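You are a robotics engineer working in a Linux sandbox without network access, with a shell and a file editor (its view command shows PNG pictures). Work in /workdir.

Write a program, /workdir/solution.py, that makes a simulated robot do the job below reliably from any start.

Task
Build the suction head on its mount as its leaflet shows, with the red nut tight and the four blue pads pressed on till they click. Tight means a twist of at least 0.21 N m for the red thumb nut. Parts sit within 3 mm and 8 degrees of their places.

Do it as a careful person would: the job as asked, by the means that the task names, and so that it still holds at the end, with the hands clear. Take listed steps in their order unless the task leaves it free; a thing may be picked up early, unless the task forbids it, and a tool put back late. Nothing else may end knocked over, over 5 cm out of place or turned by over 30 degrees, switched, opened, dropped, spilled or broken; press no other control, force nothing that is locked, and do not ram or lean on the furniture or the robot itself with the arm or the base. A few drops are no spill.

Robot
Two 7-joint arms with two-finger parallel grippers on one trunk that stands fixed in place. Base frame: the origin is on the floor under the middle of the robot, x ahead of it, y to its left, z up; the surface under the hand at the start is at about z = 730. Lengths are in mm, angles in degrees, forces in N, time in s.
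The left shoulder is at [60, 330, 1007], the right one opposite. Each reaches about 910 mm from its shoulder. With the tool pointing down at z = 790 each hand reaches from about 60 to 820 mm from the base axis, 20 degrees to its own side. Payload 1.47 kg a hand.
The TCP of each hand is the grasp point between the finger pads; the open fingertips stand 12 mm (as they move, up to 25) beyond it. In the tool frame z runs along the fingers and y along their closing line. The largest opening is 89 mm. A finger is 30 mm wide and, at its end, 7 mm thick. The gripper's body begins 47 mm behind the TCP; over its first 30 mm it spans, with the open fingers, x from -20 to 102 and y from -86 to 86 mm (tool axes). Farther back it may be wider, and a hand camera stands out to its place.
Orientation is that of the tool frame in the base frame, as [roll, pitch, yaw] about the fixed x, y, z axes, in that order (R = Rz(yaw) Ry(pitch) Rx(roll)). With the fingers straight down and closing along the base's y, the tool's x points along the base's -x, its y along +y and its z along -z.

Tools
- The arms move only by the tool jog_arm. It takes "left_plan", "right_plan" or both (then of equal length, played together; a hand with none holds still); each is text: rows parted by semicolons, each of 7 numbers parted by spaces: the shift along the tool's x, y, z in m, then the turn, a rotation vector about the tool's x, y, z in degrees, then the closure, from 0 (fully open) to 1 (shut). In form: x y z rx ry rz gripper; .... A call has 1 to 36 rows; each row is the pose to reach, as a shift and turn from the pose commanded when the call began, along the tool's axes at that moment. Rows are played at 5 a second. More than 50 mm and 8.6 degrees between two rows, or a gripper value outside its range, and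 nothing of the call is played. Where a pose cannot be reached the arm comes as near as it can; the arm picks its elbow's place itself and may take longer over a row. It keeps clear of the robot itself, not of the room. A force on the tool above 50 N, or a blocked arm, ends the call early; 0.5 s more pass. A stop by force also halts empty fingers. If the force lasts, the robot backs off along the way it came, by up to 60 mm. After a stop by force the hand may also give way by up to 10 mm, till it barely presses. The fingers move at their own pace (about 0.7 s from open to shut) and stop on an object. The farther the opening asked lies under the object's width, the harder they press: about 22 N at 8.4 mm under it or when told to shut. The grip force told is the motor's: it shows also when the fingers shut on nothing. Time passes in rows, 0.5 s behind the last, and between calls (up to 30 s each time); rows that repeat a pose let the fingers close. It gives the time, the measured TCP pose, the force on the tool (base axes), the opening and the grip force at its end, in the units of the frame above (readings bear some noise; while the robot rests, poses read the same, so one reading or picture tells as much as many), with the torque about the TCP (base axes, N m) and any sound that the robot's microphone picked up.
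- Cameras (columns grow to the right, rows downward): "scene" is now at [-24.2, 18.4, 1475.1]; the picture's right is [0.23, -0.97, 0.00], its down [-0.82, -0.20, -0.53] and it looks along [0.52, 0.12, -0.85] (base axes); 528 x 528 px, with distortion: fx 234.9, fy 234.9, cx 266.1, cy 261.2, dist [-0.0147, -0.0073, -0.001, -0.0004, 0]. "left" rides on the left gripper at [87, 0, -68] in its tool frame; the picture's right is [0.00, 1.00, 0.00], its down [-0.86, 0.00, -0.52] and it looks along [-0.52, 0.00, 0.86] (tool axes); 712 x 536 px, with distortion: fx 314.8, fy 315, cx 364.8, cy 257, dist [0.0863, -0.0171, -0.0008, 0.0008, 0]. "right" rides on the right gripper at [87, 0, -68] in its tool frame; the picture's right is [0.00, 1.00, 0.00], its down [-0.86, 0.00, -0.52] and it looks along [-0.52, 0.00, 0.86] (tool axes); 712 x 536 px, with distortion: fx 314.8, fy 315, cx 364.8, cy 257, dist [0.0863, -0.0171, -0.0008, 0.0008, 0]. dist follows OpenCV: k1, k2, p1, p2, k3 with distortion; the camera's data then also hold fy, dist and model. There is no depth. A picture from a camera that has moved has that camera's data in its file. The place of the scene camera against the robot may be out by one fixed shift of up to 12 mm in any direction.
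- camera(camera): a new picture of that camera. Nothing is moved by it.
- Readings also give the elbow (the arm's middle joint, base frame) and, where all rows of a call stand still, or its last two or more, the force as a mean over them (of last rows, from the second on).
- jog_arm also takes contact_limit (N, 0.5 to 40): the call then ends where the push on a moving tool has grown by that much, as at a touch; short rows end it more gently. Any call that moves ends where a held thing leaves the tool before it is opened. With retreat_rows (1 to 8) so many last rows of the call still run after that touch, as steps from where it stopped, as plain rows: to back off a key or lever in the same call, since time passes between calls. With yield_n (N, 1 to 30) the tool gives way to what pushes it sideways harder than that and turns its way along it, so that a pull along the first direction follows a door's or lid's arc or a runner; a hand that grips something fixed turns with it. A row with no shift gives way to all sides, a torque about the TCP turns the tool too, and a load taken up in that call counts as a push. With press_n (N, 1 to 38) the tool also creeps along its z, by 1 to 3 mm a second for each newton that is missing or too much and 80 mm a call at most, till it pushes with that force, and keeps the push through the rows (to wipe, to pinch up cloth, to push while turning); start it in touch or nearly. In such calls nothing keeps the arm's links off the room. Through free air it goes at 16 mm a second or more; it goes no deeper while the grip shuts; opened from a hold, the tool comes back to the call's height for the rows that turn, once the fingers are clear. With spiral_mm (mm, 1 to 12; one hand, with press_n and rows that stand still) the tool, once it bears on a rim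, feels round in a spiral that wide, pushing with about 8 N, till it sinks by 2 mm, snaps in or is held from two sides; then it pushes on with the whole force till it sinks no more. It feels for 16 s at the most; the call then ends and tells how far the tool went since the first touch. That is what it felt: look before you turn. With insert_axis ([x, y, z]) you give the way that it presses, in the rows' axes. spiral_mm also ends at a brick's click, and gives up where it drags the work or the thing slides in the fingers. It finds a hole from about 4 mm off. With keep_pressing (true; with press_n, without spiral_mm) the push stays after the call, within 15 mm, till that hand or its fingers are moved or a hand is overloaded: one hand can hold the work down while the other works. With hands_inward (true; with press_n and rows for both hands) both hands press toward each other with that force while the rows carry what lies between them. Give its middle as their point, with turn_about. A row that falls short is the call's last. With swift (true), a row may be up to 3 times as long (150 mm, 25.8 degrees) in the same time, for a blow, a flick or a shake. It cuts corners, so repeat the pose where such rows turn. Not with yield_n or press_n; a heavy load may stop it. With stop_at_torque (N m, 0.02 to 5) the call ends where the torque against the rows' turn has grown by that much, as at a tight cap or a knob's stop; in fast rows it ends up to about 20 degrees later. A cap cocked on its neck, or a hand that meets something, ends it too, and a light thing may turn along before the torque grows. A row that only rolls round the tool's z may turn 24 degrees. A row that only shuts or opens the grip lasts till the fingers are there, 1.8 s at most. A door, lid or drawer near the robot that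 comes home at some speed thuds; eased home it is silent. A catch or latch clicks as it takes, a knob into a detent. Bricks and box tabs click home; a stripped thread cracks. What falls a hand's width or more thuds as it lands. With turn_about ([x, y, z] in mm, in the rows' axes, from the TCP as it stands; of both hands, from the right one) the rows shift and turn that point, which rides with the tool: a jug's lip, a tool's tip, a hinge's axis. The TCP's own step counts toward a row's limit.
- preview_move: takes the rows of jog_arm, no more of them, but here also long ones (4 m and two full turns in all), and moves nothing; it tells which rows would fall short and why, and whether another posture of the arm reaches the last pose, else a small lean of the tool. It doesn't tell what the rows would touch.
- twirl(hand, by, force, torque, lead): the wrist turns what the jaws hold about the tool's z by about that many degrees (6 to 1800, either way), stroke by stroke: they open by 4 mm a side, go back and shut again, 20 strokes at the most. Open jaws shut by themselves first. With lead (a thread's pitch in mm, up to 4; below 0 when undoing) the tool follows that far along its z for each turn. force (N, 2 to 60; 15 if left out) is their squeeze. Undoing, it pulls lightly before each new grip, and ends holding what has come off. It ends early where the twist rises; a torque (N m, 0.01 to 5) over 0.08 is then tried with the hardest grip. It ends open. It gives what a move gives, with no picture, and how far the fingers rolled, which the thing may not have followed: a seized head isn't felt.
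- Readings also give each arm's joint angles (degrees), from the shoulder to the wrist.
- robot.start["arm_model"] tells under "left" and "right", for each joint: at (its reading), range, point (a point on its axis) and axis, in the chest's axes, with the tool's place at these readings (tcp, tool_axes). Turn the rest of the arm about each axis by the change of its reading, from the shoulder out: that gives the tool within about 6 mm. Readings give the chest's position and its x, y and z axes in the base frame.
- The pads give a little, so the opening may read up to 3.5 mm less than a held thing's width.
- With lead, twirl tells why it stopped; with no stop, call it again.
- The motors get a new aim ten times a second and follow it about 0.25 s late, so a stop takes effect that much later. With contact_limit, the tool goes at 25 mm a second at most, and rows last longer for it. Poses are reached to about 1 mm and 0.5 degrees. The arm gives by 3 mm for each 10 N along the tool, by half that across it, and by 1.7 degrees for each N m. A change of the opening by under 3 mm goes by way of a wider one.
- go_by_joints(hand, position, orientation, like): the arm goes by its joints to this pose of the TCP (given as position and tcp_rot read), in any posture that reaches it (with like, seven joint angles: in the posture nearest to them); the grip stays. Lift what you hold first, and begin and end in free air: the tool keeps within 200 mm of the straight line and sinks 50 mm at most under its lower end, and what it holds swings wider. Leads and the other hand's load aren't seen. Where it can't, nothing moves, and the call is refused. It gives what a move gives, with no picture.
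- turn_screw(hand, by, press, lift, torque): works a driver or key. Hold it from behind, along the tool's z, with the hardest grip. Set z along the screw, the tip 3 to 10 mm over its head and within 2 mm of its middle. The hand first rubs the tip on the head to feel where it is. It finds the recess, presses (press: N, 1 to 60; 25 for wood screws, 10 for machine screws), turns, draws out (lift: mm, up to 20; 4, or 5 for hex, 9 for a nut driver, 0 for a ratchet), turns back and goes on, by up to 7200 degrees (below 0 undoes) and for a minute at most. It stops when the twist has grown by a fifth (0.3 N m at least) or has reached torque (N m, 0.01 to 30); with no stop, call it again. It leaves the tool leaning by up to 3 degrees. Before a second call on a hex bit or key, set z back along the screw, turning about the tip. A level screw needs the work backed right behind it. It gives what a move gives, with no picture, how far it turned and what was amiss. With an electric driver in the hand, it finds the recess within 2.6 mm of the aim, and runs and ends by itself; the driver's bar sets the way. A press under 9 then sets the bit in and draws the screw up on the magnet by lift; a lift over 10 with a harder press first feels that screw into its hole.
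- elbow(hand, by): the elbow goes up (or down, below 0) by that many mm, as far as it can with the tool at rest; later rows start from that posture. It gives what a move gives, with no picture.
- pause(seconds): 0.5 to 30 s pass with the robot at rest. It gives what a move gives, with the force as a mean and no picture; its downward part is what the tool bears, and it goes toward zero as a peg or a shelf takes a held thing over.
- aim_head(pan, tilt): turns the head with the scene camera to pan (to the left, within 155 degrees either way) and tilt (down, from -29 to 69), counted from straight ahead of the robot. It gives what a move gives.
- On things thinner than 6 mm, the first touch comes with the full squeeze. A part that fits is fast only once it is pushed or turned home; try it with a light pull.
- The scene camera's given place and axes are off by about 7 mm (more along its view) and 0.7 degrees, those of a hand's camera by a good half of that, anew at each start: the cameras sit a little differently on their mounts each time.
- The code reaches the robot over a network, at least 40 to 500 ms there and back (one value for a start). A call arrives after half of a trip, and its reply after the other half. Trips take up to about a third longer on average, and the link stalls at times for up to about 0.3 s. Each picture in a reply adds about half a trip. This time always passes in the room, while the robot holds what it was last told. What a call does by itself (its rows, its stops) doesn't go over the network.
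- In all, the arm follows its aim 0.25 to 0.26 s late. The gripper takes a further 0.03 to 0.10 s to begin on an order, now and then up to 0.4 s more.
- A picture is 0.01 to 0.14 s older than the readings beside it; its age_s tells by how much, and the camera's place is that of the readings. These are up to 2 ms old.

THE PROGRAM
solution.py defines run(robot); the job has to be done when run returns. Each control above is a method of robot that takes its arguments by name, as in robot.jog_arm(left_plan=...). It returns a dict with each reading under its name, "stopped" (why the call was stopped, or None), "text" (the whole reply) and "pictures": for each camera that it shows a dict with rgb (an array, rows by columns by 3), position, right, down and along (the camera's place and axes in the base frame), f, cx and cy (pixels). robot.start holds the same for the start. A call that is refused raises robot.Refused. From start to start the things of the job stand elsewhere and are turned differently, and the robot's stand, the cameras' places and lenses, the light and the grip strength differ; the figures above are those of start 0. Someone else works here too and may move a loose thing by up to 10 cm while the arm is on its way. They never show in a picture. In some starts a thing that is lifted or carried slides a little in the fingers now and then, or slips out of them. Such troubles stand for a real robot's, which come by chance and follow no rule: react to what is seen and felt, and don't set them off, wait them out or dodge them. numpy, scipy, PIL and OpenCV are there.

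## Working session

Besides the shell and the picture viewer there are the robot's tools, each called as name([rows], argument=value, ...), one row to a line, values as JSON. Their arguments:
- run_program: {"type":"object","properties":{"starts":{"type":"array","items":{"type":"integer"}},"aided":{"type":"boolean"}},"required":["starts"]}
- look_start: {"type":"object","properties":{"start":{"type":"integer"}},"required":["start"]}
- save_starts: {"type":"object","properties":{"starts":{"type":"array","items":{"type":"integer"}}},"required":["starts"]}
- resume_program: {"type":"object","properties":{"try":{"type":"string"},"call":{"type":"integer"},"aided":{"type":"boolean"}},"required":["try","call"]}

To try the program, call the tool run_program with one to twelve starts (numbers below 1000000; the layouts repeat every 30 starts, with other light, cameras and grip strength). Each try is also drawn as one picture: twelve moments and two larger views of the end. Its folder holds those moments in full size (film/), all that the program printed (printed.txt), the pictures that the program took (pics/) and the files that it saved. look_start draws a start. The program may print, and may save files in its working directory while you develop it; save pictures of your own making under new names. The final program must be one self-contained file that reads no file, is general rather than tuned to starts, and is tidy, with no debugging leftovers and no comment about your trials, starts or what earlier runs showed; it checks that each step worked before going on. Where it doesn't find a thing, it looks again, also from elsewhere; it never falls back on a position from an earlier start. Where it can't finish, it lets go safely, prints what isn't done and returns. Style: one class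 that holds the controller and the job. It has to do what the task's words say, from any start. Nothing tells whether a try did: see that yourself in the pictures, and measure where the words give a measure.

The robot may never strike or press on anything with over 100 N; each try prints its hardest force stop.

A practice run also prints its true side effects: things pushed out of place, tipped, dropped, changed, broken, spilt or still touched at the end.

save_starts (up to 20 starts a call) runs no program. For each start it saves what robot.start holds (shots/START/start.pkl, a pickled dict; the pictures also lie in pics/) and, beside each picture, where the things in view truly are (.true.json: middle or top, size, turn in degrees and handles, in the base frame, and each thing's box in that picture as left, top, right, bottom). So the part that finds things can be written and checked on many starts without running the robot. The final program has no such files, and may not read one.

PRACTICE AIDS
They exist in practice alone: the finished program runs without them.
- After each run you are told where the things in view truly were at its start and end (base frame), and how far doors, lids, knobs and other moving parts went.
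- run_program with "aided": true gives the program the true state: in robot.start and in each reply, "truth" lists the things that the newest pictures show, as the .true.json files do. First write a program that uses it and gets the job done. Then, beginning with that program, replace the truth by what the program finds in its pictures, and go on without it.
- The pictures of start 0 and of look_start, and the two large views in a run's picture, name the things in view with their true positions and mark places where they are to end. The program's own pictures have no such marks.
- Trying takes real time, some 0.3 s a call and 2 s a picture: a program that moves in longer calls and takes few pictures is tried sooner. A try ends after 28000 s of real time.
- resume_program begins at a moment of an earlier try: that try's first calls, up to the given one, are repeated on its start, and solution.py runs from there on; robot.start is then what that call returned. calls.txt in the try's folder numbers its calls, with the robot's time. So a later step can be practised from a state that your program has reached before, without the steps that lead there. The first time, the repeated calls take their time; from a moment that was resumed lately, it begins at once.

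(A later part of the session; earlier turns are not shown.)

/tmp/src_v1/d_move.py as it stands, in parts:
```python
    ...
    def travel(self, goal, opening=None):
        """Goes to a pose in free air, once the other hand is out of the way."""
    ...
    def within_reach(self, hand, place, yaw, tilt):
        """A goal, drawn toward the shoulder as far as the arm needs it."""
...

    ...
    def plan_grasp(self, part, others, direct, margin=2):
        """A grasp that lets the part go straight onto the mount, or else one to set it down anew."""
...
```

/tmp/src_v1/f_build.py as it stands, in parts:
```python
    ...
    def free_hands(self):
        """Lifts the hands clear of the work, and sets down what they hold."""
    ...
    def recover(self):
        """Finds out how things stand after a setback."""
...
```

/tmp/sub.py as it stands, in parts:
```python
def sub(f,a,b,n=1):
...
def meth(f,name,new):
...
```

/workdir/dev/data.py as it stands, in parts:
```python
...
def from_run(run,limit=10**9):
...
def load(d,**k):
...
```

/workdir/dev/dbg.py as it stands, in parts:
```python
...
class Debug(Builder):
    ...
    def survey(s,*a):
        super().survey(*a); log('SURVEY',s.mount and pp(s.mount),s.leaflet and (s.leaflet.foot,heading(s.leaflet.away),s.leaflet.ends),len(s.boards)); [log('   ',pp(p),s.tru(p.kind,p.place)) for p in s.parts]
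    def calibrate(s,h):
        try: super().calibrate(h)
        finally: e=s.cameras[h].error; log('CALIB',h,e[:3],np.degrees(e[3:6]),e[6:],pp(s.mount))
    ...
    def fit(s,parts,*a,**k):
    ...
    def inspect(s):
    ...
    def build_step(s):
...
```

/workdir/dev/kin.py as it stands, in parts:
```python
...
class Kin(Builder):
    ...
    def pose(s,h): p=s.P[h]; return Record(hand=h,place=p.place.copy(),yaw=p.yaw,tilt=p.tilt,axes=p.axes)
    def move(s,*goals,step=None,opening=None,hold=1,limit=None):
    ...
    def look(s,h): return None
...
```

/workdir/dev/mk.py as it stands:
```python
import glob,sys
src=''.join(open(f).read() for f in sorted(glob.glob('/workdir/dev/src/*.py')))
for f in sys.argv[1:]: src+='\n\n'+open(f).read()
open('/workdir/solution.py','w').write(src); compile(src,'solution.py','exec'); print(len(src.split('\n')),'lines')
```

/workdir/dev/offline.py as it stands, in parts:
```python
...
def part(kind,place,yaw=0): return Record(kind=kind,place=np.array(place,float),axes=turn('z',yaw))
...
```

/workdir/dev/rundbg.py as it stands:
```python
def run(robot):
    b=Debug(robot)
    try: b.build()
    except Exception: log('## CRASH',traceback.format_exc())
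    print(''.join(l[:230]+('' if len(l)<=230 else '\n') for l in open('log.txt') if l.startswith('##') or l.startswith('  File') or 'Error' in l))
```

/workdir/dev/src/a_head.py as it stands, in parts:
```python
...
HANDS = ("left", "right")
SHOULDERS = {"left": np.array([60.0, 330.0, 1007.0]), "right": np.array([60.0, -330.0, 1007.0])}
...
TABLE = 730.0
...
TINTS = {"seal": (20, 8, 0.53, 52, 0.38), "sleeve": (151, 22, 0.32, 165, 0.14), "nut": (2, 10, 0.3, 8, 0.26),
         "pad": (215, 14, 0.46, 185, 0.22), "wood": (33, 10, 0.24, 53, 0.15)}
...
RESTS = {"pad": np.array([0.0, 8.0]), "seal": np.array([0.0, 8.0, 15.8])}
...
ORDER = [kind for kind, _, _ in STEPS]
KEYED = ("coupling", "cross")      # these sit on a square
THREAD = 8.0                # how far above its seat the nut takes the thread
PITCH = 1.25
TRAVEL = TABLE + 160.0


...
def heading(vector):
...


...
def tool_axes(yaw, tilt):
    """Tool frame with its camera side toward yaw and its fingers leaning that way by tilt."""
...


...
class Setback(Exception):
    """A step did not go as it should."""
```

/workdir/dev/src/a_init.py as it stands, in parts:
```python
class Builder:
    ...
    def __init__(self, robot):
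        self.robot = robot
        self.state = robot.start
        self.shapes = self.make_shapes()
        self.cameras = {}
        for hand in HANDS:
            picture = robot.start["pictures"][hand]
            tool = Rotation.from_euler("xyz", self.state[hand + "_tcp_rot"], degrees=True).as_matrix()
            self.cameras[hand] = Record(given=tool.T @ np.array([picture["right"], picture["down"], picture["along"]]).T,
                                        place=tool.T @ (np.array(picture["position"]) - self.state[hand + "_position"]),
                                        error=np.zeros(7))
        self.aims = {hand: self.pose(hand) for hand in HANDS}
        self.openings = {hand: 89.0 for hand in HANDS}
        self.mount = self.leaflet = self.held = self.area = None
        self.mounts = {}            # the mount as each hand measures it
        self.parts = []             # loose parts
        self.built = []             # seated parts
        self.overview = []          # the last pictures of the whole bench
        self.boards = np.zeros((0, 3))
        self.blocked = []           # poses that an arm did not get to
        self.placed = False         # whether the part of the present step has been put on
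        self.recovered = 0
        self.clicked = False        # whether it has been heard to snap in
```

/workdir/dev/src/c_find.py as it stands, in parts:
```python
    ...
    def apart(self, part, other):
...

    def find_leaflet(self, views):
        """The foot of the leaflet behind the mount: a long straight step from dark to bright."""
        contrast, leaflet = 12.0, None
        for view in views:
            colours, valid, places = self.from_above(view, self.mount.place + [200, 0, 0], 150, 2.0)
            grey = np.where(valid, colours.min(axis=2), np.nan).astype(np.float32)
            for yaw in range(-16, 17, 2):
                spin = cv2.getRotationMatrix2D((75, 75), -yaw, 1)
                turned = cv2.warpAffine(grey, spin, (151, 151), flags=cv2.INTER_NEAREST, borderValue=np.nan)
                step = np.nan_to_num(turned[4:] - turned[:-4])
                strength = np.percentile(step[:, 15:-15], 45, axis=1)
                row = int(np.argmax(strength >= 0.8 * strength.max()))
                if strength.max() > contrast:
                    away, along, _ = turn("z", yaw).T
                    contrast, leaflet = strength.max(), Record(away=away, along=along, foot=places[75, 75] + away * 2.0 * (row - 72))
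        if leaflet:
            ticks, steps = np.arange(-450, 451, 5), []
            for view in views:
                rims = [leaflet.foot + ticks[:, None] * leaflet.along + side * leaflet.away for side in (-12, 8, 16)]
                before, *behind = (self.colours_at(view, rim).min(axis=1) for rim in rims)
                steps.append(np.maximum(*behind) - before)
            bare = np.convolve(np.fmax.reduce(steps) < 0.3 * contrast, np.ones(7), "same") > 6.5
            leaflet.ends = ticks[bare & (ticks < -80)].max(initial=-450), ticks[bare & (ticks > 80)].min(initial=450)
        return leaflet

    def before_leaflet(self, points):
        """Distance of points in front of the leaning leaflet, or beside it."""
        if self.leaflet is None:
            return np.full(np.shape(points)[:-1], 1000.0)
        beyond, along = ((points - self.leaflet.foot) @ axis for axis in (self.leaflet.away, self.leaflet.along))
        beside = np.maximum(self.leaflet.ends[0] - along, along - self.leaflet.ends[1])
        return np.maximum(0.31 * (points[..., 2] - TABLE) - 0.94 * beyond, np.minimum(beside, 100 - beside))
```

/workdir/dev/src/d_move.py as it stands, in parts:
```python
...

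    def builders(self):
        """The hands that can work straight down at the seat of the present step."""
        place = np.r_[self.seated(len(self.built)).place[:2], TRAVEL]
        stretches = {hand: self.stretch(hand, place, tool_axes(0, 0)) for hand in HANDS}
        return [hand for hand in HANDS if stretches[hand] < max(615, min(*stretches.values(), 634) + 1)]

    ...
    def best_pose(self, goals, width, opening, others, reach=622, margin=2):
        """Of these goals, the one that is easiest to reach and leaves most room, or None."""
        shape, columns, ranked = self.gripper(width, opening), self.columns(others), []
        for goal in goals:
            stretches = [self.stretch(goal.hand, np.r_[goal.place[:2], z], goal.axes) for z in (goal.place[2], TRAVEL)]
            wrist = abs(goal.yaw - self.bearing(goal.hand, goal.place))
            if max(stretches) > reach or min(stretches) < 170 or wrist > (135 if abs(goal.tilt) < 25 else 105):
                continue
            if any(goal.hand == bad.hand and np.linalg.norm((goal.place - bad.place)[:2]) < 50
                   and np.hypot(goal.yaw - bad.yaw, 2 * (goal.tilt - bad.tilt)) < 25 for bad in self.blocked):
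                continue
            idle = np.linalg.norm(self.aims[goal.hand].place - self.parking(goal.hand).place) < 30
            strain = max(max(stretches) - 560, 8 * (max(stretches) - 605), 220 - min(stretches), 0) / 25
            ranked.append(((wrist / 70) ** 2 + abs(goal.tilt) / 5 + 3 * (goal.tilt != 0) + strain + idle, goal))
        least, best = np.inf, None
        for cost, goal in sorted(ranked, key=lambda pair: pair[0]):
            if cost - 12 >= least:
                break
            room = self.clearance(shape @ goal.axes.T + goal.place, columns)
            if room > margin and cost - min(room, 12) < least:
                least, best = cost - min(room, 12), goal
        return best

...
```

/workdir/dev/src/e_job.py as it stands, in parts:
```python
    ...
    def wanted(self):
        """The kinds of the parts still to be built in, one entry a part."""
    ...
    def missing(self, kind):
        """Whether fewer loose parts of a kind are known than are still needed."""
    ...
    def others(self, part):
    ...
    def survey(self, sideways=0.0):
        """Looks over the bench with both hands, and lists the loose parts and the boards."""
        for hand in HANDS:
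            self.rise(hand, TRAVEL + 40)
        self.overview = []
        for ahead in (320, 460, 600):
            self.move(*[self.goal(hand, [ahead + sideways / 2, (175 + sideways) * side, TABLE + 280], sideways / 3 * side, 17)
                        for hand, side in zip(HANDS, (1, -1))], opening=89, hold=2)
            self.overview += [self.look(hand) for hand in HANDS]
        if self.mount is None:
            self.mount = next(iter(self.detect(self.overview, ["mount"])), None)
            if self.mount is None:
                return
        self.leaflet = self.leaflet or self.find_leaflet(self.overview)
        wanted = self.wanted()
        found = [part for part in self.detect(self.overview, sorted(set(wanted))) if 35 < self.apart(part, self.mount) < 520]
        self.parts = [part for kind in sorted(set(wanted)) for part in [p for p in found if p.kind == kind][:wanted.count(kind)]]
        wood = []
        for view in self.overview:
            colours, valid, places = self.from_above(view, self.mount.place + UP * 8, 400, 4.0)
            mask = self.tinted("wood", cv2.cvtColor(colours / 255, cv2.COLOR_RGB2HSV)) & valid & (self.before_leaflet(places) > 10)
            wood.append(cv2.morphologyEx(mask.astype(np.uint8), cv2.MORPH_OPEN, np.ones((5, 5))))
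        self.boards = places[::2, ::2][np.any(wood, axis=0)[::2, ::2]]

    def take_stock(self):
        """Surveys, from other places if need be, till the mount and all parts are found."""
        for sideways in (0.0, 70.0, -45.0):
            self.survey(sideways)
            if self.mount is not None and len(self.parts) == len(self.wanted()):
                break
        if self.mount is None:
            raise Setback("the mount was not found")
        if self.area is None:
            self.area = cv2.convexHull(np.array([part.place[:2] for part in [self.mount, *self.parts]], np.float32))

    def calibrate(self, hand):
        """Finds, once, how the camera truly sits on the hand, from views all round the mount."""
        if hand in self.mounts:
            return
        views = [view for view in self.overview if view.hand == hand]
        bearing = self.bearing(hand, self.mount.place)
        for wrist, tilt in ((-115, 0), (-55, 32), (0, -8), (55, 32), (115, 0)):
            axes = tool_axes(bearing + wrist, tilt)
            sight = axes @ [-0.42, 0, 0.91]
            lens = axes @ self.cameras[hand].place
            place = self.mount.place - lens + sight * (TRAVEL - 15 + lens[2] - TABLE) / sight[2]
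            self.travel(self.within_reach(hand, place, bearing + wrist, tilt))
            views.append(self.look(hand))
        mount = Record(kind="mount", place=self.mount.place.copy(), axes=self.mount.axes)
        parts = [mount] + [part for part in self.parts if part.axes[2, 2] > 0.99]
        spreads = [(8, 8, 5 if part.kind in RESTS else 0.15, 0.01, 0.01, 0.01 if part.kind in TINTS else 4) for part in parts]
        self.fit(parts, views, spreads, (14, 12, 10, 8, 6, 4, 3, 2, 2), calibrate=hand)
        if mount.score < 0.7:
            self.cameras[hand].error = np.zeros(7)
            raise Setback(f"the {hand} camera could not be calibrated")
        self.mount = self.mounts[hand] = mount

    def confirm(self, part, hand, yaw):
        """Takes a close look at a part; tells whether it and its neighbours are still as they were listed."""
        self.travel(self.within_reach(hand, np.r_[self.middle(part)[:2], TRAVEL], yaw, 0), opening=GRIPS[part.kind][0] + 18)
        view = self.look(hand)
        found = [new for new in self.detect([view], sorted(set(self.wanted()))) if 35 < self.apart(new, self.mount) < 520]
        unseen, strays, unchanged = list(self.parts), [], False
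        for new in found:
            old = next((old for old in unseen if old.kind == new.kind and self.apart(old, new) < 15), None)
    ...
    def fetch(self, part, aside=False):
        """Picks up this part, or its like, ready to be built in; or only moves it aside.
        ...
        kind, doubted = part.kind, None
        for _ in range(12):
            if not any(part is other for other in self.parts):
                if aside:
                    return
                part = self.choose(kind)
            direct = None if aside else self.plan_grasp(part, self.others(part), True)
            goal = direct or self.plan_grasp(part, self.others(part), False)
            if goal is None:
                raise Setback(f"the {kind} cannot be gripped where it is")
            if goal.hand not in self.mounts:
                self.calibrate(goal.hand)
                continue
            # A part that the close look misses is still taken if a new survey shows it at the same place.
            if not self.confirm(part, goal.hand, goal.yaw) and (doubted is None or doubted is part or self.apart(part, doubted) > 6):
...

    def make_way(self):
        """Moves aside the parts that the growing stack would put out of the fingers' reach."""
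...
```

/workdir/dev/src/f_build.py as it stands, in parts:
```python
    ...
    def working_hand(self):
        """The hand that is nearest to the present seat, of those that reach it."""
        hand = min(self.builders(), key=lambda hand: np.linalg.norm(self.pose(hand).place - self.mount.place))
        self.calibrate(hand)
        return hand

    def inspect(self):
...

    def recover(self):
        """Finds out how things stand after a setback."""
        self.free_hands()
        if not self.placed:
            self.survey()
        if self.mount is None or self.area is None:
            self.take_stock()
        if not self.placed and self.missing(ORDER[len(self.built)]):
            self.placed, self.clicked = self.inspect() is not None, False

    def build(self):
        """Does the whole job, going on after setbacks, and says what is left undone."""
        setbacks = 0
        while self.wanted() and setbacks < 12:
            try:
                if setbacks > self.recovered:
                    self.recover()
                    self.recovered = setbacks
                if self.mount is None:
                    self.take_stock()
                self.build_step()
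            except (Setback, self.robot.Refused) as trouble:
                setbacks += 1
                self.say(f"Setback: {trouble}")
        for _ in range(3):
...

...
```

```bash
cd /workdir && for s in 49 65; do echo == $s; grep -n -B6 -A3 'slipped out' runs/017_start$s/log.txt | cut -c1-240;  grep -A40 'slipped out' runs/017_start$s/log.txt | grep -A9 SURVEY | cut -c1-150; done; grep -l 'slipped\|left the' runs/*/log.txt runs/*/printed.txt
```

```text
== 49
330-196 jog l t415.0 at [511.7, 142.1, 798.6] err [ 1.  -0.1 -0.6] y-20 t0 j7 21.9 F [0.5, -0.1, 0.5] w 71.2
331-197 jog l t417.5 at [510.7, 141.8, 767.9] err [ 0.  -0.4  0.7] y-20 t0 j7 24.7 F [0.0, -0.2, 0.6] w 71.2 lim6
332-198 jog l t418.9 at [510.4, 142.1, 763.9] err [-0.3 -0.1 -0.3] y-20 t0 j7 25.0 F [0.2, -0.5, -0.8] w 71.2 lim6
333-199 jog l t420.6 at [510.8, 142.1, 764.2] err [0.4 0.  0.3] y-20 t0 j7 24.4 F [1.4, 1.0, 0.2] w 53.7
334-200 jog l t422.1 at [510.4, 142.5, 783.8] err [-0.4  0.4 -0.4] y-20 t0 j7 23.3 F [0.2, -0.3, 0.2] w 53.7
335-201 jog l t424.6 at [510.0, 141.9, 891.0] err [-0.4 -0.6  1. ] y-20 t0 j7 12.7 F [0.1, 0.2, -0.3] w 0.0 stopped in row 5 (left hand): the held thing left the tool; the commanded pose is now the measured one
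336:## t425 step3 Setback: the sleeve slipped out of the fingers
337-202 jog l t425.9 at [509.1, 142.3, 929.5] err [-0.9  0.4 -0.5] y-20 t0 j7 9.1 F [0.5, 0.6, 0.0] w 0.0
338-203 jog l t429.4 at [320.2, 174.2, 1009.3] err [ 0.2 -0.8 -0.7] y-0 t17 j7 6.3 F [0.7, -0.4, 1.4] w 88.8
339-203 jog r t429.4 at [320.1, -174.9, 1010.0] err [ 0.1  0.1 -0.1] y0 t17 j7 17.5 F [-1.4, -0.1, -0.3] w 88.8
SURVEY mount [545.11 -72.12 729.83] yaw 90.0 lean 0.0 s0.97 (array([738.16, -66.37, 729.99]), np.float64(0.0), (np.int64(-280), np.int64(205))) 316
    cross [ 561.26 -257.09  730.  ] yaw 50.6 lean 0.0 s1.00 [([561.0, -257.0, 741.0], 51.0, 0)]
    nut [291.97 122.71 730.  ] yaw -0.0 lean 0.0 s0.98 [([292.0, 122.0, 737.0], -55.0, 0)]
    pad [362.69 -88.93 730.  ] yaw 0.0 lean 0.0 s1.00 [([363.0, -89.0, 743.0], -97.0, 0)]
    pad [326.05 -21.39 730.  ] yaw 0.0 lean 0.0 s1.00 [([326.0, -21.0, 743.0], -62.0, 0)]
    pad [630.07 -60.15 730.  ] yaw -0.0 lean 0.0 s0.99 [([630.0, -61.0, 743.0], 28.0, 0)]
    pad [ 346.29 -196.12  757.  ] yaw 0.0 lean 180.0 s0.91 [([346.0, -196.0, 743.0], 45.0, 180)]
    seal [386.64 148.32 745.8 ] yaw 0.0 lean 0.0 s0.94 [([386.0, 148.0, 748.0], -82.0, 0)]
    sleeve [530.   170.95 730.  ] yaw 0.0 lean 0.0 s1.00 [([530.0, 171.0, 745.0], 163.0, 0)]
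STEP 3 sleeve t 436.8
== 65
203-145 jog l t258.7 at [609.1, 187.0, 785.2] err [-0.6 -0.3 -1. ] y-20 t0 j7 -36.5 F [0.7, -0.3, 0.1] w 29.1
204-146 jog l t260.4 at [608.6, 186.2, 891.1] err [-0.5 -0.8  1. ] y-20 t0 j7 -31.6 F [1.3, -0.8, -1.0] w 29.1
205-147 camera left
206-HOLD pad [-0.16 -0.05 36.1 ] -> [ 0.22 -0.32 36.51] tilt -0.7 score 0.75 mid [608.77 186.5  867.99] [([609.0, 186.0, 868.0], -29.0, 1)]
207-148 jog l t262.6 at [574.7, 233.7, 890.6] err [-0.6  0.7  0.5] y-15 t-1 j7 -31.6 F [0.1, 0.2, -0.1] w 29.1
208-149 jog l t264.4 at [575.7, 233.5, 800.1] err [ 0.4  0.5 -1.5] y-15 t-1 j7 -36.4 F [0.4, 0.3, 1.0] w 12.3
209:## t264 step5 Setback: the pad slipped out of the fingers
210-150 jog l t265.9 at [576.0, 232.7, 801.4] err [ 0.3 -0.8  1.3] y-15 t-1 j7 -36.5 F [-0.7, -0.7, 0.1] w 20.1
211-151 jog l t268.4 at [576.6, 233.2, 889.5] err [ 0.6  0.5 -0.6] y-15 t-1 j7 -31.4 F [-0.1, -0.6, -0.7] w 20.1
212-152 jog l t269.6 at [576.8, 233.6, 929.6] err [ 0.2  0.4 -0.5] y-15 t-1 j7 -29.3 F [0.5, -0.9, 0.3] w 20.1
SURVEY mount [645.14  78.36 729.92] yaw 90.0 lean 0.0 s0.98 (array([815.94,  74.14, 730.02]), np.float64(2.0), (np.int64(-450), np.int64(450))) 402
    cross [693.82 -89.68 730.  ] yaw -0.5 lean 0.0 s1.00 [([694.0, -90.0, 741.0], -1.0, 0)]
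    nut [567.37 -88.68 730.  ] yaw 0.0 lean 0.0 s0.96 [([567.0, -89.0, 737.0], -80.0, 0)]
    pad [ 438.85 -122.63  730.  ] yaw -0.0 lean 0.0 s1.00 [([443.0, -123.0, 743.0], -79.0, 0)]
    pad [667.4  226.31 730.  ] yaw 0.0 lean 0.0 s1.00 [([667.0, 226.0, 743.0], 96.0, 0)]
    pad [ 655.8  -193.62  730.  ] yaw 0.0 lean 0.0 s0.98 [([659.0, -194.0, 743.0], 47.0, 0)]
    pad [633.23 218.46 757.  ] yaw -0.0 lean 180.0 s0.89 [([633.0, 218.0, 743.0], 169.0, 180)]
STEP 5 cross t 278.8
162 jog l t287.4 at [400.1, 495.7, 1007.4] err [0.1 0.7 0.3] y26 t0 j7 -23.8 F [-0.5, -0.4, -0.2] w 88.8
163 jog r t291.5 at [621.9, 52.8, 873.4] err [-0.3  1.7 -1.5] y-80 t0 j7 113.9 F [-0.6, 0.7, -0.3] w 88.8
runs/016_start0/log.txt
runs/017_start49/log.txt
runs/017_start65/log.txt
runs/011_start0/printed.txt
runs/016_start0/printed.txt
runs/017_start49/printed.txt
runs/017_start65/printed.txt
```

```bash
cd /workdir && cp -r dev/src /tmp/src_bak1 && cat > /tmp/e1.py <<'EOF'
exec(open('/tmp/sub.py').read())
sub(H,'TRAVEL = TABLE + 160.0\n','TRAVEL = TABLE + 160.0      # height of the TCP on its ways\nLEAFLET = 420.0             # width of the leaflet\nSTATION = 440.0             # how far to each side of the mount the next leaflets begin\n')
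sub(H,'KEYED = ("coupling", "cross")      # these sit on a square\nTHREAD = 8.0                # how','KEYED = ("coupling", "cross")   # these sit on a square\nTHREAD = 8.0                # how')
sub(I,'        self.recovered = 0\n','')
sub(C,'''            bare = np.convolve(np.fmax.reduce(steps) < 0.3 * contrast, np.ones(7), "same") > 6.5
            leaflet.ends = ticks[bare & (ticks < -80)].max(initial=-450), ticks[bare & (ticks > 80)].min(initial=450)
''','''            votes = np.nan_to_num(np.sign(np.fmax.reduce(steps) - 0.3 * contrast))
            votes = np.convolve(votes, np.ones(int(LEAFLET / 5) + 1), "same") - 99 * (np.abs(ticks) > 150)
            middles = ticks[votes >= votes.max() - 1]
            leaflet.ends = middles.min() - LEAFLET / 2, middles.max() + LEAFLET / 2
''')
sub(C,'np.minimum(beside, 100 - beside))','np.minimum(beside, STATION - np.abs(along)))')
sub(J,'''        for ahead in (320, 460, 600):
            self.move(*[self.goal(hand, [ahead + sideways / 2, (175 + sideways) * side, TABLE + 280], sideways / 3 * side, 17)
''','''        for ahead, tilt in ((320, 17), (460, 17), (600, 24)):
            self.move(*[self.goal(hand, [ahead + sideways / 2, (175 + sideways) * side, TABLE + 280], sideways / 3 * side, tilt)
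''')
meth(J,'calibrate','''    def calibrate(self, hand):
        """Finds how the camera truly sits on the hand, from views all round the mount."""
        views = [view for view in self.overview if view.hand == hand]
        bearing = self.bearing(hand, self.mount.place)
        for wrist, tilt in ((-115, 0), (-55, 32), (0, -8), (55, 32), (115, 0)):
            axes = tool_axes(bearing + wrist, tilt)
            sight = axes @ [-0.42, 0, 0.91]
            lens = axes @ self.cameras[hand].place
            place = self.mount.place - lens + sight * (TRAVEL - 15 + lens[2] - TABLE) / sight[2]
            goal = self.within_reach(hand, place, bearing + wrist, tilt)
            if not self.is_blocked(goal):
                self.travel(goal)
                views.append(self.look(hand))
        mount = Record(kind="mount", place=self.mount.place.copy(), axes=self.mount.axes)
        parts = [mount] + [part for part in self.parts if part.axes[2, 2] > 0.99]
        spreads = [(8, 8, 5 if part.kind in RESTS else 0.15, 0.01, 0.01, 0.01 if part.kind in TINTS else 4) for part in parts]
        self.fit(parts, views, spreads, (14, 12, 10, 8, 6, 4, 3, 2, 2), calibrate=hand)
        if mount.score < 0.6 or np.median([part.score for part in parts if part.shown]) < 0.65:
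            self.cameras[hand].error, self.mount = np.zeros(7), next(iter(self.mounts.values()), None)
            raise Setback(f"the {hand} camera could not be calibrated")
        self.mount = self.mounts[hand] = mount

    def prepare(self):
        """Takes stock, and calibrates both cameras while the mount is still bare."""
        self.take_stock()
        for hand in sorted(HANDS, key=lambda hand: -np.linalg.norm(SHOULDERS[hand] - self.mount.place)):
            if hand not in self.mounts:
                self.calibrate(hand)
''')
sub(D,'''            if any(goal.hand == bad.hand and np.linalg.norm((goal.place - bad.place)[:2]) < 50
                   and np.hypot(goal.yaw - bad.yaw, 2 * (goal.tilt - bad.tilt)) < 25 for bad in self.blocked):
                continue
''','''            if self.is_blocked(goal):
                continue
''')
sub(D,'''    def builders(self):''','''    def is_blocked(self, goal):
        """Whether the arm has already failed to get to a pose like this."""
        return any(goal.hand == bad.hand and np.linalg.norm((goal.place - bad.place)[:2]) < 50
                   and np.hypot(goal.yaw - bad.yaw, 2 * (goal.tilt - bad.tilt)) < 25 for bad in self.blocked)

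    def builders(self):''')
sub(J,'''            if goal is None:
                raise Setback(f"the {kind} cannot be gripped where it is")
            if goal.hand not in self.mounts:
                self.calibrate(goal.hand)
                continue
''','''            if goal is None and not aside and self.clear_round(part):
                continue
            goal = goal or self.plan_grasp(part, self.others(part), False, margin=-5)
            if goal is None:
                raise Setback(f"the {kind} cannot be gripped where it is")
''')
sub(J,'''    def make_way(self):''','''    def clear_round(self, part):
        """Moves aside a neighbour that keeps the fingers from a part; tells whether there was one."""
        if self.plan_grasp(part, self.built, False):
            for other in sorted(self.parts, key=lambda other: self.apart(other, part)):
                if other is not part and self.apart(other, part) < 130 and self.plan_grasp(other, self.others(other), False):
                    self.fetch(other, aside=True)
                    return True
        return False

    def make_way(self):''')
sub(F,'''        hand = min(self.builders(), key=lambda hand: np.linalg.norm(self.pose(hand).place - self.mount.place))
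        self.calibrate(hand)
        return hand
''','''        return min(self.builders(), key=lambda hand: np.linalg.norm(self.pose(hand).place - self.mount.place))
''')
meth(F,'recover','''    def recover(self):
        """Finds out how things stand after a setback."""
        self.free_hands()
        if not self.placed:
            self.survey()
            if self.missing(ORDER[len(self.built)]):
                self.placed, self.clicked = self.inspect() is not None, False
''')
sub(F,'''        setbacks = 0
        while self.wanted() and setbacks < 12:
            try:
                if setbacks > self.recovered:
                    self.recover()
                    self.recovered = setbacks
                if self.mount is None:
                    self.take_stock()
                self.build_step()
            except (Setback, self.robot.Refused) as trouble:
                setbacks += 1
''','''        setbacks, unsure = 0, False
        while self.wanted() and setbacks < 12:
            try:
                if len(self.mounts) < len(HANDS):
                    self.prepare()
                elif unsure:
                    self.recover()
                unsure = False
                self.build_step()
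            except (Setback, self.robot.Refused) as trouble:
                setbacks, unsure = setbacks + 1, True
''')
EOF
python3 /tmp/e1.py && python3 dev/mk.py dev/dbg.py dev/rundbg.py && cat dev/kin.py | head -60; cat dev/data.py | head -60
```

```text
1251 lines
import sys,glob,time,numpy as np
sys.path.insert(0,'/workdir/dev')
from layouts import layout
np.set_printoptions(precision=1,suppress=True,linewidth=190)
exec(compile(''.join(open(f).read() for f in sorted(glob.glob('/workdir/dev/src/*.py'))),'src','exec'))
class Rob:
    class Refused(Exception): pass
    def twirl(s,**k): return dict(s.b.state,text='torque asked')
class Kin(Builder):
    def __init__(s,i):
        M,P,T=layout(i); s.i=i; s.notes=[]
        s.robot=Rob(); s.robot.b=s; s.shapes=None
        s.P={h:Record(hand=h,place=np.array([466,460. if h=='left' else -18,1000]),yaw=170.,tilt=0.,axes=tool_axes(170,0)) for h in HANDS}
        s.state={h+k:v for h in HANDS for k,v in (('_grip_width',89),('_contact_force',[0,0,0]))}
        s.aims={h:s.pose(h) for h in HANDS}; s.openings={h:89 for h in HANDS}
        s.mount=s.leaflet=s.held=s.area=None; s.mounts={}; s.parts=[]; s.built=[]; s.overview=[]; s.boards=np.zeros((0,3)); s.blocked=[]; s.placed=s.clicked=False; s.recovered=0
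        s.M=M; s.T=T; s.true=[]
        half={'coupling':43,'seal':2.4,'filter':15,'sleeve':15,'cross':11,'nut':7.3,'pad':13.5}
        for k,c,y,t in P:
            p=Record(kind=k,place=c-UP*half[k],axes=turn('z',y))
            p.place[2]=min(TABLE+RESTS.get(k,np.zeros(1)),key=lambda z:abs(z-p.place[2]))
            if t>170: p.axes=turn('x',180); p.place[2]=757
            s.true.append(p)
        s.worst=99
    def pose(s,h): p=s.P[h]; return Record(hand=h,place=p.place.copy(),yaw=p.yaw,tilt=p.tilt,axes=p.axes)
    def move(s,*goals,step=None,opening=None,hold=1,limit=None):
        for g in goals:
            s.aims[g.hand]=g; a=s.P[g.hand]; pl=g.place.copy(); stop=False
            if opening is not None: s.openings[g.hand]=opening
            if limit and limit<=4 and s.held:
                c=s.carried(); z=s.lowest(Record(kind=c.kind,place=pl+g.axes@s.held.offset,axes=c.axes))
                t=s.seated(len(s.built)); floor=t.place[2]+THREAD*(t.kind=='nut') if s.apart(c,t)<5 else TABLE
                if z<floor: pl[2]+=floor-z; stop=True; s.clicked=True
            st=s.stretch(g.hand,pl,g.axes); wr=g.yaw-s.bearing(g.hand,pl)
            if st>628 or abs(wr)>140: s.notes.append(f'stretch{st:.0f}/wr{wr:.0f}')
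            if s.mount is not None:
                for u in np.linspace(.1,1,10):
                    ax=tool_axes(a.yaw+u*(g.yaw-a.yaw),a.tilt+u*(g.tilt-a.tilt)); q=a.place+u*(pl-a.place)
                    w=s.held.width if s.held else s.openings[g.hand]
                    pts=s.gripper(w,w)@ax.T+q
                    r=s.before_leaflet(pts).min()
                    if r<3: s.notes.append(f'leaflet{r:.0f}@{len(s.built)}'); break
            s.P[g.hand]=Record(hand=g.hand,place=pl,yaw=g.yaw,tilt=g.tilt,axes=g.axes)
        return stop
    def grip(s,h,o):
        s.openings[h]=o; return GRIPS[s.cur.kind][0] if o==0 else o
    def pick(s,part,goal):
        s.cur=part; s.notes.append(f"{part.kind[:3]}:{goal.hand[0]}{'' if goal.tilt==0 else '/t%.0f'%goal.tilt}"); return super().pick(part,goal)
    def set_down(s):
        p=super().set_down(); s.notes.append(f'>{p.place[0]:.0f},{p.place[1]:.0f}'); return p
    def look(s,h): return None
    cameras={h:Record(place=np.array([86.6,0,-67.3]),error=np.zeros(7)) for h in HANDS}
    def fit(s,parts,*a,**k):
        for p in parts: p.score=1
    def check_hold(s): return None
    def survey(s,sideways=0):
        for h in HANDS: s.move(s.goal(h,[600,175*(1 if h=='left' else -1),1010],0,17))
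        if s.mount is None:
            s.mount=Record(kind='mount',place=np.r_[s.M,TABLE],axes=turn('z',90)); s.parts=s.true
            L=[t for t in s.T if 'leaflet' in t['name']]
exec(open('/workdir/dev/offline.py').read())
import json,re,os
from layouts import layout,K
NAME={n:k for k,n in K.items()}
def pics_of(run):
    d=f'/workdir/runs/{run}'
    ns=sorted(int(os.path.basename(f)[1:-4]) for f in glob.glob(d+'/v*.pkl'))
    pics=sorted((f for f in glob.glob(d+'/pics/*.png') if not os.path.basename(f).startswith('000') and 'scene' not in f),key=lambda f:int(os.path.basename(f).split('_')[0]))
    return d,ns,pics[len(pics)-len(ns):]
def from_run(run,limit=10**9):
    d,ns,pics=pics_of(run); last=pickle.load(open(f'{d}/v{ns[-1]:03d}.pkl','rb')); L=open(d+'/log.txt').read(); out=[]
    m=re.search(r'SURVEY mount \[([^\]]*)\].*?array\(\[([^\]]*)\]\), np.float64\(([^)]*)\)',L)
    foot=np.array(eval(m[2])); a,b,_=turn('z',float(m[3])).T
    mount=np.array(re.findall(r'CALIB.*mount \[([^\]]*)\]',L)[-1].split(),float)
    lines=L.split('\n'); tag={}
    for i,l in enumerate(lines):
        q=re.match(r'(\d+) camera',l)
        if q:
            t=next((x.split()[0] for x in lines[i+1:] if re.match('[A-Z]{4}',x)),'END'); tag[int(q[1])]=t
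    for n,f in zip(ns,pics):
        if n>limit: break
        r=pickle.load(open(f'{d}/v{n:03d}.pkl','rb')); h=list(r['pictures'])[0]; assert h in f
        if r['truth'] is None: continue
        out.append(dict(id=f'{run}:{n}',file=f,hand=h,pic=r['pictures'][h],last=r['last'],cams={k:dict(c,error=last['err'][k]) for k,c in r['cams'].items()},truth=r['truth'],mount=mount,leaflet=Record(foot=foot,away=a,along=b,ends=(-450,450)),tag=tag[n],cal=bool(last['err'][h].any())))
    return out
def from_shot(i):
    S=pickle.load(open(f'/workdir/shots/{i}/start.pkl','rb')); out=[]; o=Off(); M=layout(i)[0]; o.mount=part('mount',[*M,730])
    last={k:v for k,v in S.items() if k not in('pictures','arm_model')}
    vs=[]
    for h in HANDS:
        p=S['pictures'][h]; tool=Rotation.from_euler('xyz',S[h+'_tcp_rot'],degrees=True).as_matrix()
        o.cameras[h]=Record(given=tool.T@np.array([p['right'],p['down'],p['along']]).T,place=tool.T@(np.array(p['position'])-S[h+'_position']),error=np.zeros(7))
        vs.append(o.make_view(h,p,S))
    lf=o.find_leaflet(vs)
    if lf is None or lf.foot[0]<M[0]+120: lf=Record(foot=np.r_[M[0]+200,M[1],730],away=np.array([1,0,0.]),along=np.array([0,1,0.]),ends=(-450,450))
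    for h in HANDS:
        out.append(dict(id=f's{i}:{h}',file=f'/workdir/shots/{i}/pics/000_{h}.png',hand=h,pic={k:v for k,v in S['pictures'][h].items() if k!='rgb'},last=last,cams={k:vars(c) for k,c in o.cameras.items()},truth=json.load(open(f'/workdir/shots/{i}/pics/000_{h}.true.json'))['things'],mount=np.r_[M,730.],leaflet=lf,tag='START',cal=False))
    return out
def spoil(im,gain=1,blur=0,cast=(1,1,1)):
    im=im.astype(np.float32)
    if blur: im=cv2.GaussianBlur(im,(0,0),blur)
    return np.clip(im*gain*np.array(cast),0,255).astype(np.uint8)
def load(d,**k):
    o=Off(); o.cameras={h:Record(**c) for h,c in d['cams'].items()}; o.leaflet=d['leaflet']; o.mount=part('mount',d['mount'],90)
    v=o.make_view(d['hand'],dict(d['pic'],rgb=spoil(cv2.imread(d['file'])[...,::-1],**k)),d['last']); v.last=d['last']
    v.things=[]
    for t in d['truth']:
        if t['name'] in NAME:
            k=NAME[t['name']]; up=t['tilt']<8; H={'coupling':86,'cross':22}.get(k,PROFILES[k][-1][1])
            p=part(k,np.array(t['centre'])-UP*H/2,t['yaw']); p.tilt=t['tilt']; p.centre=np.array(t['centre']); p.foot=t['foot_top_z'][0]
            if up and p.foot<732: p.place[2]=730
            near=np.linalg.norm((p.centre-d['mount'])[:2])
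            p.state='loose' if p.foot<747 and near>35 else 'built' if near<4 and p.foot<818 or k=='pad' and 51<near<57 and p.foot<818 else 'held'
            v.things.append(p)
    o.built=[p for p in v.things if p.state=='built']
    return o,v
def dataset(): return pickle.load(open('/workdir/dev/data.pkl','rb'))
def get(id,**k): return load(next(d for d in dataset() if d['id']==id),**k)
if __name__=='__main__':
    D=from_run('017_start42',460)+from_run('017_start44')+from_run('017_start49')+from_run('017_start65',330)
```

```bash
cd /workdir && cat > /tmp/e2.py <<'EOF'
exec(open('/tmp/sub.py').read())
sub(J,'''        if self.mount is None:
            self.mount = next(''','''        if self.mount is None:
            self.leaflet = self.area = None
            self.mount = next(''')
EOF
python3 /tmp/e2.py; cat > /tmp/lf.py <<'EOF'
exec(open('/workdir/dev/data.py').read().split("if __name__")[0])
for run in sorted(glob.glob('/workdir/runs/017_*')+glob.glob('/workdir/runs/021_*')):
    r=os.path.basename(run); D=from_run(r,14)[:6]
    vs=[]
    for d in D:
        o,v=load(d); vs.append(v)
    o.cameras={h:Record(**dict(c,error=np.zeros(7))) for h,c in D[0]['cams'].items()}
    lf=o.find_leaflet(vs)
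    print(r,o.mount.place.round(),lf.foot.round(),round(heading(lf.away)),lf.ends,[(t['name'],t['centre']) for d in D for t in d['truth'] if 'leaflet' in t['name']][:1])
EOF
python3 /tmp/lf.py; sed -n 60,100p dev/kin.py
```

```text
017_start42 [495. -22. 730.] [643. -22. 730.] 0 (np.float64(-175.0), np.float64(260.0)) [('suction head leaflet', [735.0, 22.0, 863.0])]
017_start44 [595. 128. 730.] [789. 129. 730.] -6 (np.float64(-210.0), np.float64(220.0)) []
017_start49 [545. -72. 730.] [737. -72. 730.] 0 (np.float64(-255.0), np.float64(190.0)) [('suction head leaflet', [826.0, -113.0, 863.0])]
017_start65 [645.  78. 730.] [815.  77. 730.] 2 (np.float64(-360.0), np.float64(360.0)) []
021_start66 [595. -22. 730.] [763. -23. 730.] 2 (np.float64(-315.0), np.float64(145.0)) [('suction head leaflet', [862.0, -110.0, 863.0])]
021_start69 [595.  28. 730.] [787.  29. 730.] -6 (np.float64(-230.0), np.float64(200.0)) []
021_start71 [495.  28. 730.] [675.  27. 730.] 4 (np.float64(-255.0), np.float64(170.0)) [('suction head leaflet', [772.0, -11.0, 863.0])]
021_start72 [495. -22. 730.] [639. -24. 730.] 2 (np.float64(-165.0), np.float64(255.0)) [('suction head leaflet', [735.0, 22.0, 863.0])]
021_start73 [595.  28. 730.] [777.  28. 730.] 0 (np.float64(-280.0), np.float64(145.0)) []
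021_start76 [645.  78. 730.] [809.  80. 730.] -4 (np.float64(-260.0), np.float64(170.0)) []
021_start82 [495.  28. 730.] [691.  28. 730.] 0 (np.float64(-240.0), np.float64(215.0)) [('suction head leaflet', [778.0, 1.0, 863.0])]
021_start83 [545. -22. 730.] [725. -24. 730.] 6 (np.float64(-270.0), np.float64(180.0)) [('suction head leaflet', [821.0, -67.0, 863.0])]
021_start86 [545. -22. 730.] [719. -20. 730.] -4 (np.float64(-265.0), np.float64(190.0)) [('suction head leaflet', [807.0, -72.0, 863.0])]
021_start88 [495. -72. 730.] [675. -72. 730.] 0 (np.float64(-165.0), np.float64(265.0)) [('suction head leaflet', [764.0, -22.0, 863.0])]
021_start89 [545. 128. 730.] [743. 128. 730.] 2 (np.float64(-190.0), np.float64(260.0)) [('suction head leaflet', [838.0, 164.0, 863.0])]
            L=[t for t in s.T if 'leaflet' in t['name']]
            if L:
                away=turn('z',L[0]['yaw']+90)[:,0]; s.leaflet=Record(away=away,along=np.cross(UP,away),ends=(-225,225),foot=np.r_[L[0]['centre'][:2],TABLE]-away*96)
            else: s.leaflet=Record(away=np.array([1,0,0.]),along=np.array([0,1,0.]),ends=(-225,225),foot=s.mount.place+[180,0,0])
            B=[]
            for t in s.T:
                if 'board' in t['name'] and t['name'].split()[0] in ('pad','seal'):
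                    B+=[np.r_[(t['centre']+turn('z',t['yaw'])@[x,y,0])[:2],738] for x in np.arange(-.5,.51,.04)*t['size'][0] for y in np.arange(-.5,.51,.2)*t['size'][1]]
            s.boards=np.array(B).reshape(-1,3)
            s.boards=np.array([b for b in s.boards if not any(p.place[2]>735 and np.linalg.norm((p.place-b)[:2])<1 for p in s.parts)]).reshape(-1,3)
    def confirm(s,part,hand,yaw):
        s.travel(s.within_reach(hand, np.r_[s.middle(part)[:2], TRAVEL], yaw, 0), opening=GRIPS[part.kind][0] + 18); return True
    def inspect(s): s.hover(s.working_hand(),s.aims[s.working_hand()].yaw); return 0
    def from_above(s,view,centre,half,scale=1.5):
        t=np.arange(-half,half+.1,scale); pl=centre+np.dstack([*np.meshgrid(t,t,indexing='ij'),np.zeros((len(t),)*2)])
        v=np.ones((len(t),)*2,bool); v[0]=v[-1]=v[:,0]=v[:,-1]=False
        return np.zeros((len(t),len(t),3)),v,pl
    def free_spots(s,near): s.overview=[Record(hand='x')]; r=super().free_spots(near); s.overview=[]; return r
    def say(s,t): s.notes.append('['+t+']')
for i in map(int,sys.argv[1:]) if sys.argv[1:] else range(30):
    k=Kin(i); t=time.time(); k.build(); print(i,f'{time.time()-t:.1f}s',' '.join(k.notes).replace('The suction head is built.','OK')[:420])Traceback (most recent call last):
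  File "/tmp/lf.py", line 9, in <module>
    print(r,o.mount.place.round(),lf.foot.round(),round(heading(lf.away)),lf.ends,[(t['name'],t['centre']) for d in D for t in d['truth'] if 'leaflet' in t['name']][:1])
                                  ^^^^^^^
AttributeError: 'NoneType' object has no attribute 'foot'
```

```bash
cd /workdir && cat > /tmp/e2.py <<'EOF'
exec(open('/tmp/sub.py').read())
sub(J,'if self.mount is not None and len(self.parts) == len(self.wanted()):','if self.leaflet is not None and len(self.parts) == len(self.wanted()):')
sub(J,'till the mount and all parts are found','till the mount, the leaflet and all parts are found')
EOF
python3 /tmp/e2.py; sed -i 's/for p in parts: p.score=1/for p in parts: p.score=p.shown=1/' dev/kin.py; time python3 dev/kin.py | cut -c1-260; python3 dev/mk.py dev/dbg.py dev/rundbg.py
```

```text
0 2.8s cou:l sea:l fil:l sle:l sea:l cro:l nut:r pad:l pad:l pad:l pad:l [OK]
1 2.5s cou:l sea:l fil:l sle:l sea:r cro:r nut:r pad:l pad:l pad:l pad:l [OK]
2 3.4s cou:l sea:l fil:l sle:l sea:l pad:l >530,248 pad:l >455,248 cro:l nut:l pad:r pad:l pad:l pad:l [OK]
3 2.6s cou:l sea:l fil:l sle:l sea:l cro:l nut:l pad:l/t8 pad:l pad:l pad:l [OK]
4 2.7s cou:l sea:l fil:l/t16 sle:l sea:l cro:l nut:l pad:l pad:l pad:r pad:l [OK]
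5 2.7s cou:l/t16 >470,113 cou:l sea:l fil:l sle:l/t16 sea:l pad:l >575,233 cro:r/t16 nut:l pad:l pad:l pad:r pad:l [OK]
6 3.8s cou:r sea:r fil:l sle:l sea:l nut:l/t22 >615,148 pad:l >420,13 cro:r nut:l pad:l pad:r pad:r pad:r [OK]
7 4.2s cou:l sea:l fil:l sle:l sea:l nut:l >365,188 cro:r nut:r pad:r pad:r pad:r pad:r [OK]
8 2.7s cou:r sea:r fil:r sle:r sea:r nut:r >500,98 cro:r nut:r pad:l pad:r pad:l pad:r [OK]
9 3.7s cou:l sea:l fil:l sle:l sea:l cro:r nut:r pad:l pad:l pad:l pad:l [OK]
10 4.4s cou:l sea:l fil:l sle:l sea:l cro:r nut:l pad:l/t-8 pad:l pad:l pad:l [OK]
11 4.0s cou:l sea:l fil:r sle:r sea:r cro:r nut:r pad:r pad:r pad:r pad:r [OK]
12 3.6s nut:r >485,-227 cou:l sea:l fil:l sle:l sea:l cro:r nut:r pad:r pad:r pad:r pad:r [OK]
13 4.6s cou:l sea:l fil:l sle:l sea:l cro:r nut:l pad:r pad:l/t8 pad:r pad:r/t22 [OK]
14 2.2s cou:l sea:l fil:l sle:l sea:l cro:l nut:l pad:l pad:l pad:l pad:l [OK]
15 2.3s cou:r sea:r fil:r sle:r sea:r cro:r nut:l pad:r pad:l pad:r pad:r [OK]
16 1.8s cou:l sea:l fil:l sle:l sea:l cro:l/t16 nut:l pad:l pad:l pad:r pad:l/t8 [OK]
17 2.9s cou:l sea:l fil:l sle:r sea:r cro:r nut:l pad:r pad:r pad:r pad:r/t-8 [OK]
18 4.0s cou:l sea:l fil:l sle:l sea:l cro:r nut:r pad:l pad:r pad:r pad:r [OK]
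19 5.2s cou:r sea:r fil:l sle:l sea:l pad:r >580,98 pad:l >490,83 cro:r nut:r pad:r pad:l pad:l pad:r/t-30 >313,-150 pad:r/t-30 >325,-157 pad:r [OK]
20 2.7s pad:r >440,-132 cou:r sea:r fil:l sle:l sea:l cro:r nut:r pad:r pad:r pad:r pad:l [OK]
21 4.3s cou:l sea:l fil:l sle:r sea:r cro:r nut:l/t-8 pad:r pad:r pad:r pad:r [OK]
22 4.2s cou:l sea:l fil:r sle:r sea:l cro:r nut:r pad:l pad:l pad:r pad:r [OK]
23 5.5s cou:l sea:l fil:l/t-8 sle:l sea:l pad:r >460,-167 cro:r nut:r pad:l pad:r/t-8 pad:r pad:r [OK]
24 6.9s cou:l sea:l fil:l sle:l sea:l pad:l >485,248 cro:r nut:l pad:r pad:l pad:l pad:l [OK]
25 4.2s cou:l sea:l fil:l sle:r/t8 sea:l nut:l >375,-97 cro:r nut:r pad:r pad:r pad:r pad:r [OK]
26 2.4s cou:l sea:l fil:l sle:l sea:l cro:r nut:l pad:r pad:r pad:r pad:r [OK]
27 3.0s cou:l sea:l fil:l sle:l sea:l cro:r nut:l pad:l pad:r pad:r pad:r [OK]
28 4.4s cou:r sea:r fil:r sle:r sea:r nut:r >320,-37 cro:r nut:r pad:r pad:r pad:l pad:l [OK]
29 3.0s cou:l sea:l fil:l sle:l sea:l pad:l >580,298 cro:l nut:l pad:r/t-16 pad:l/t8 pad:l pad:l [OK]
1252 lines
real	1m47.080s
user	1m47.034s
sys	0m0.188s
```

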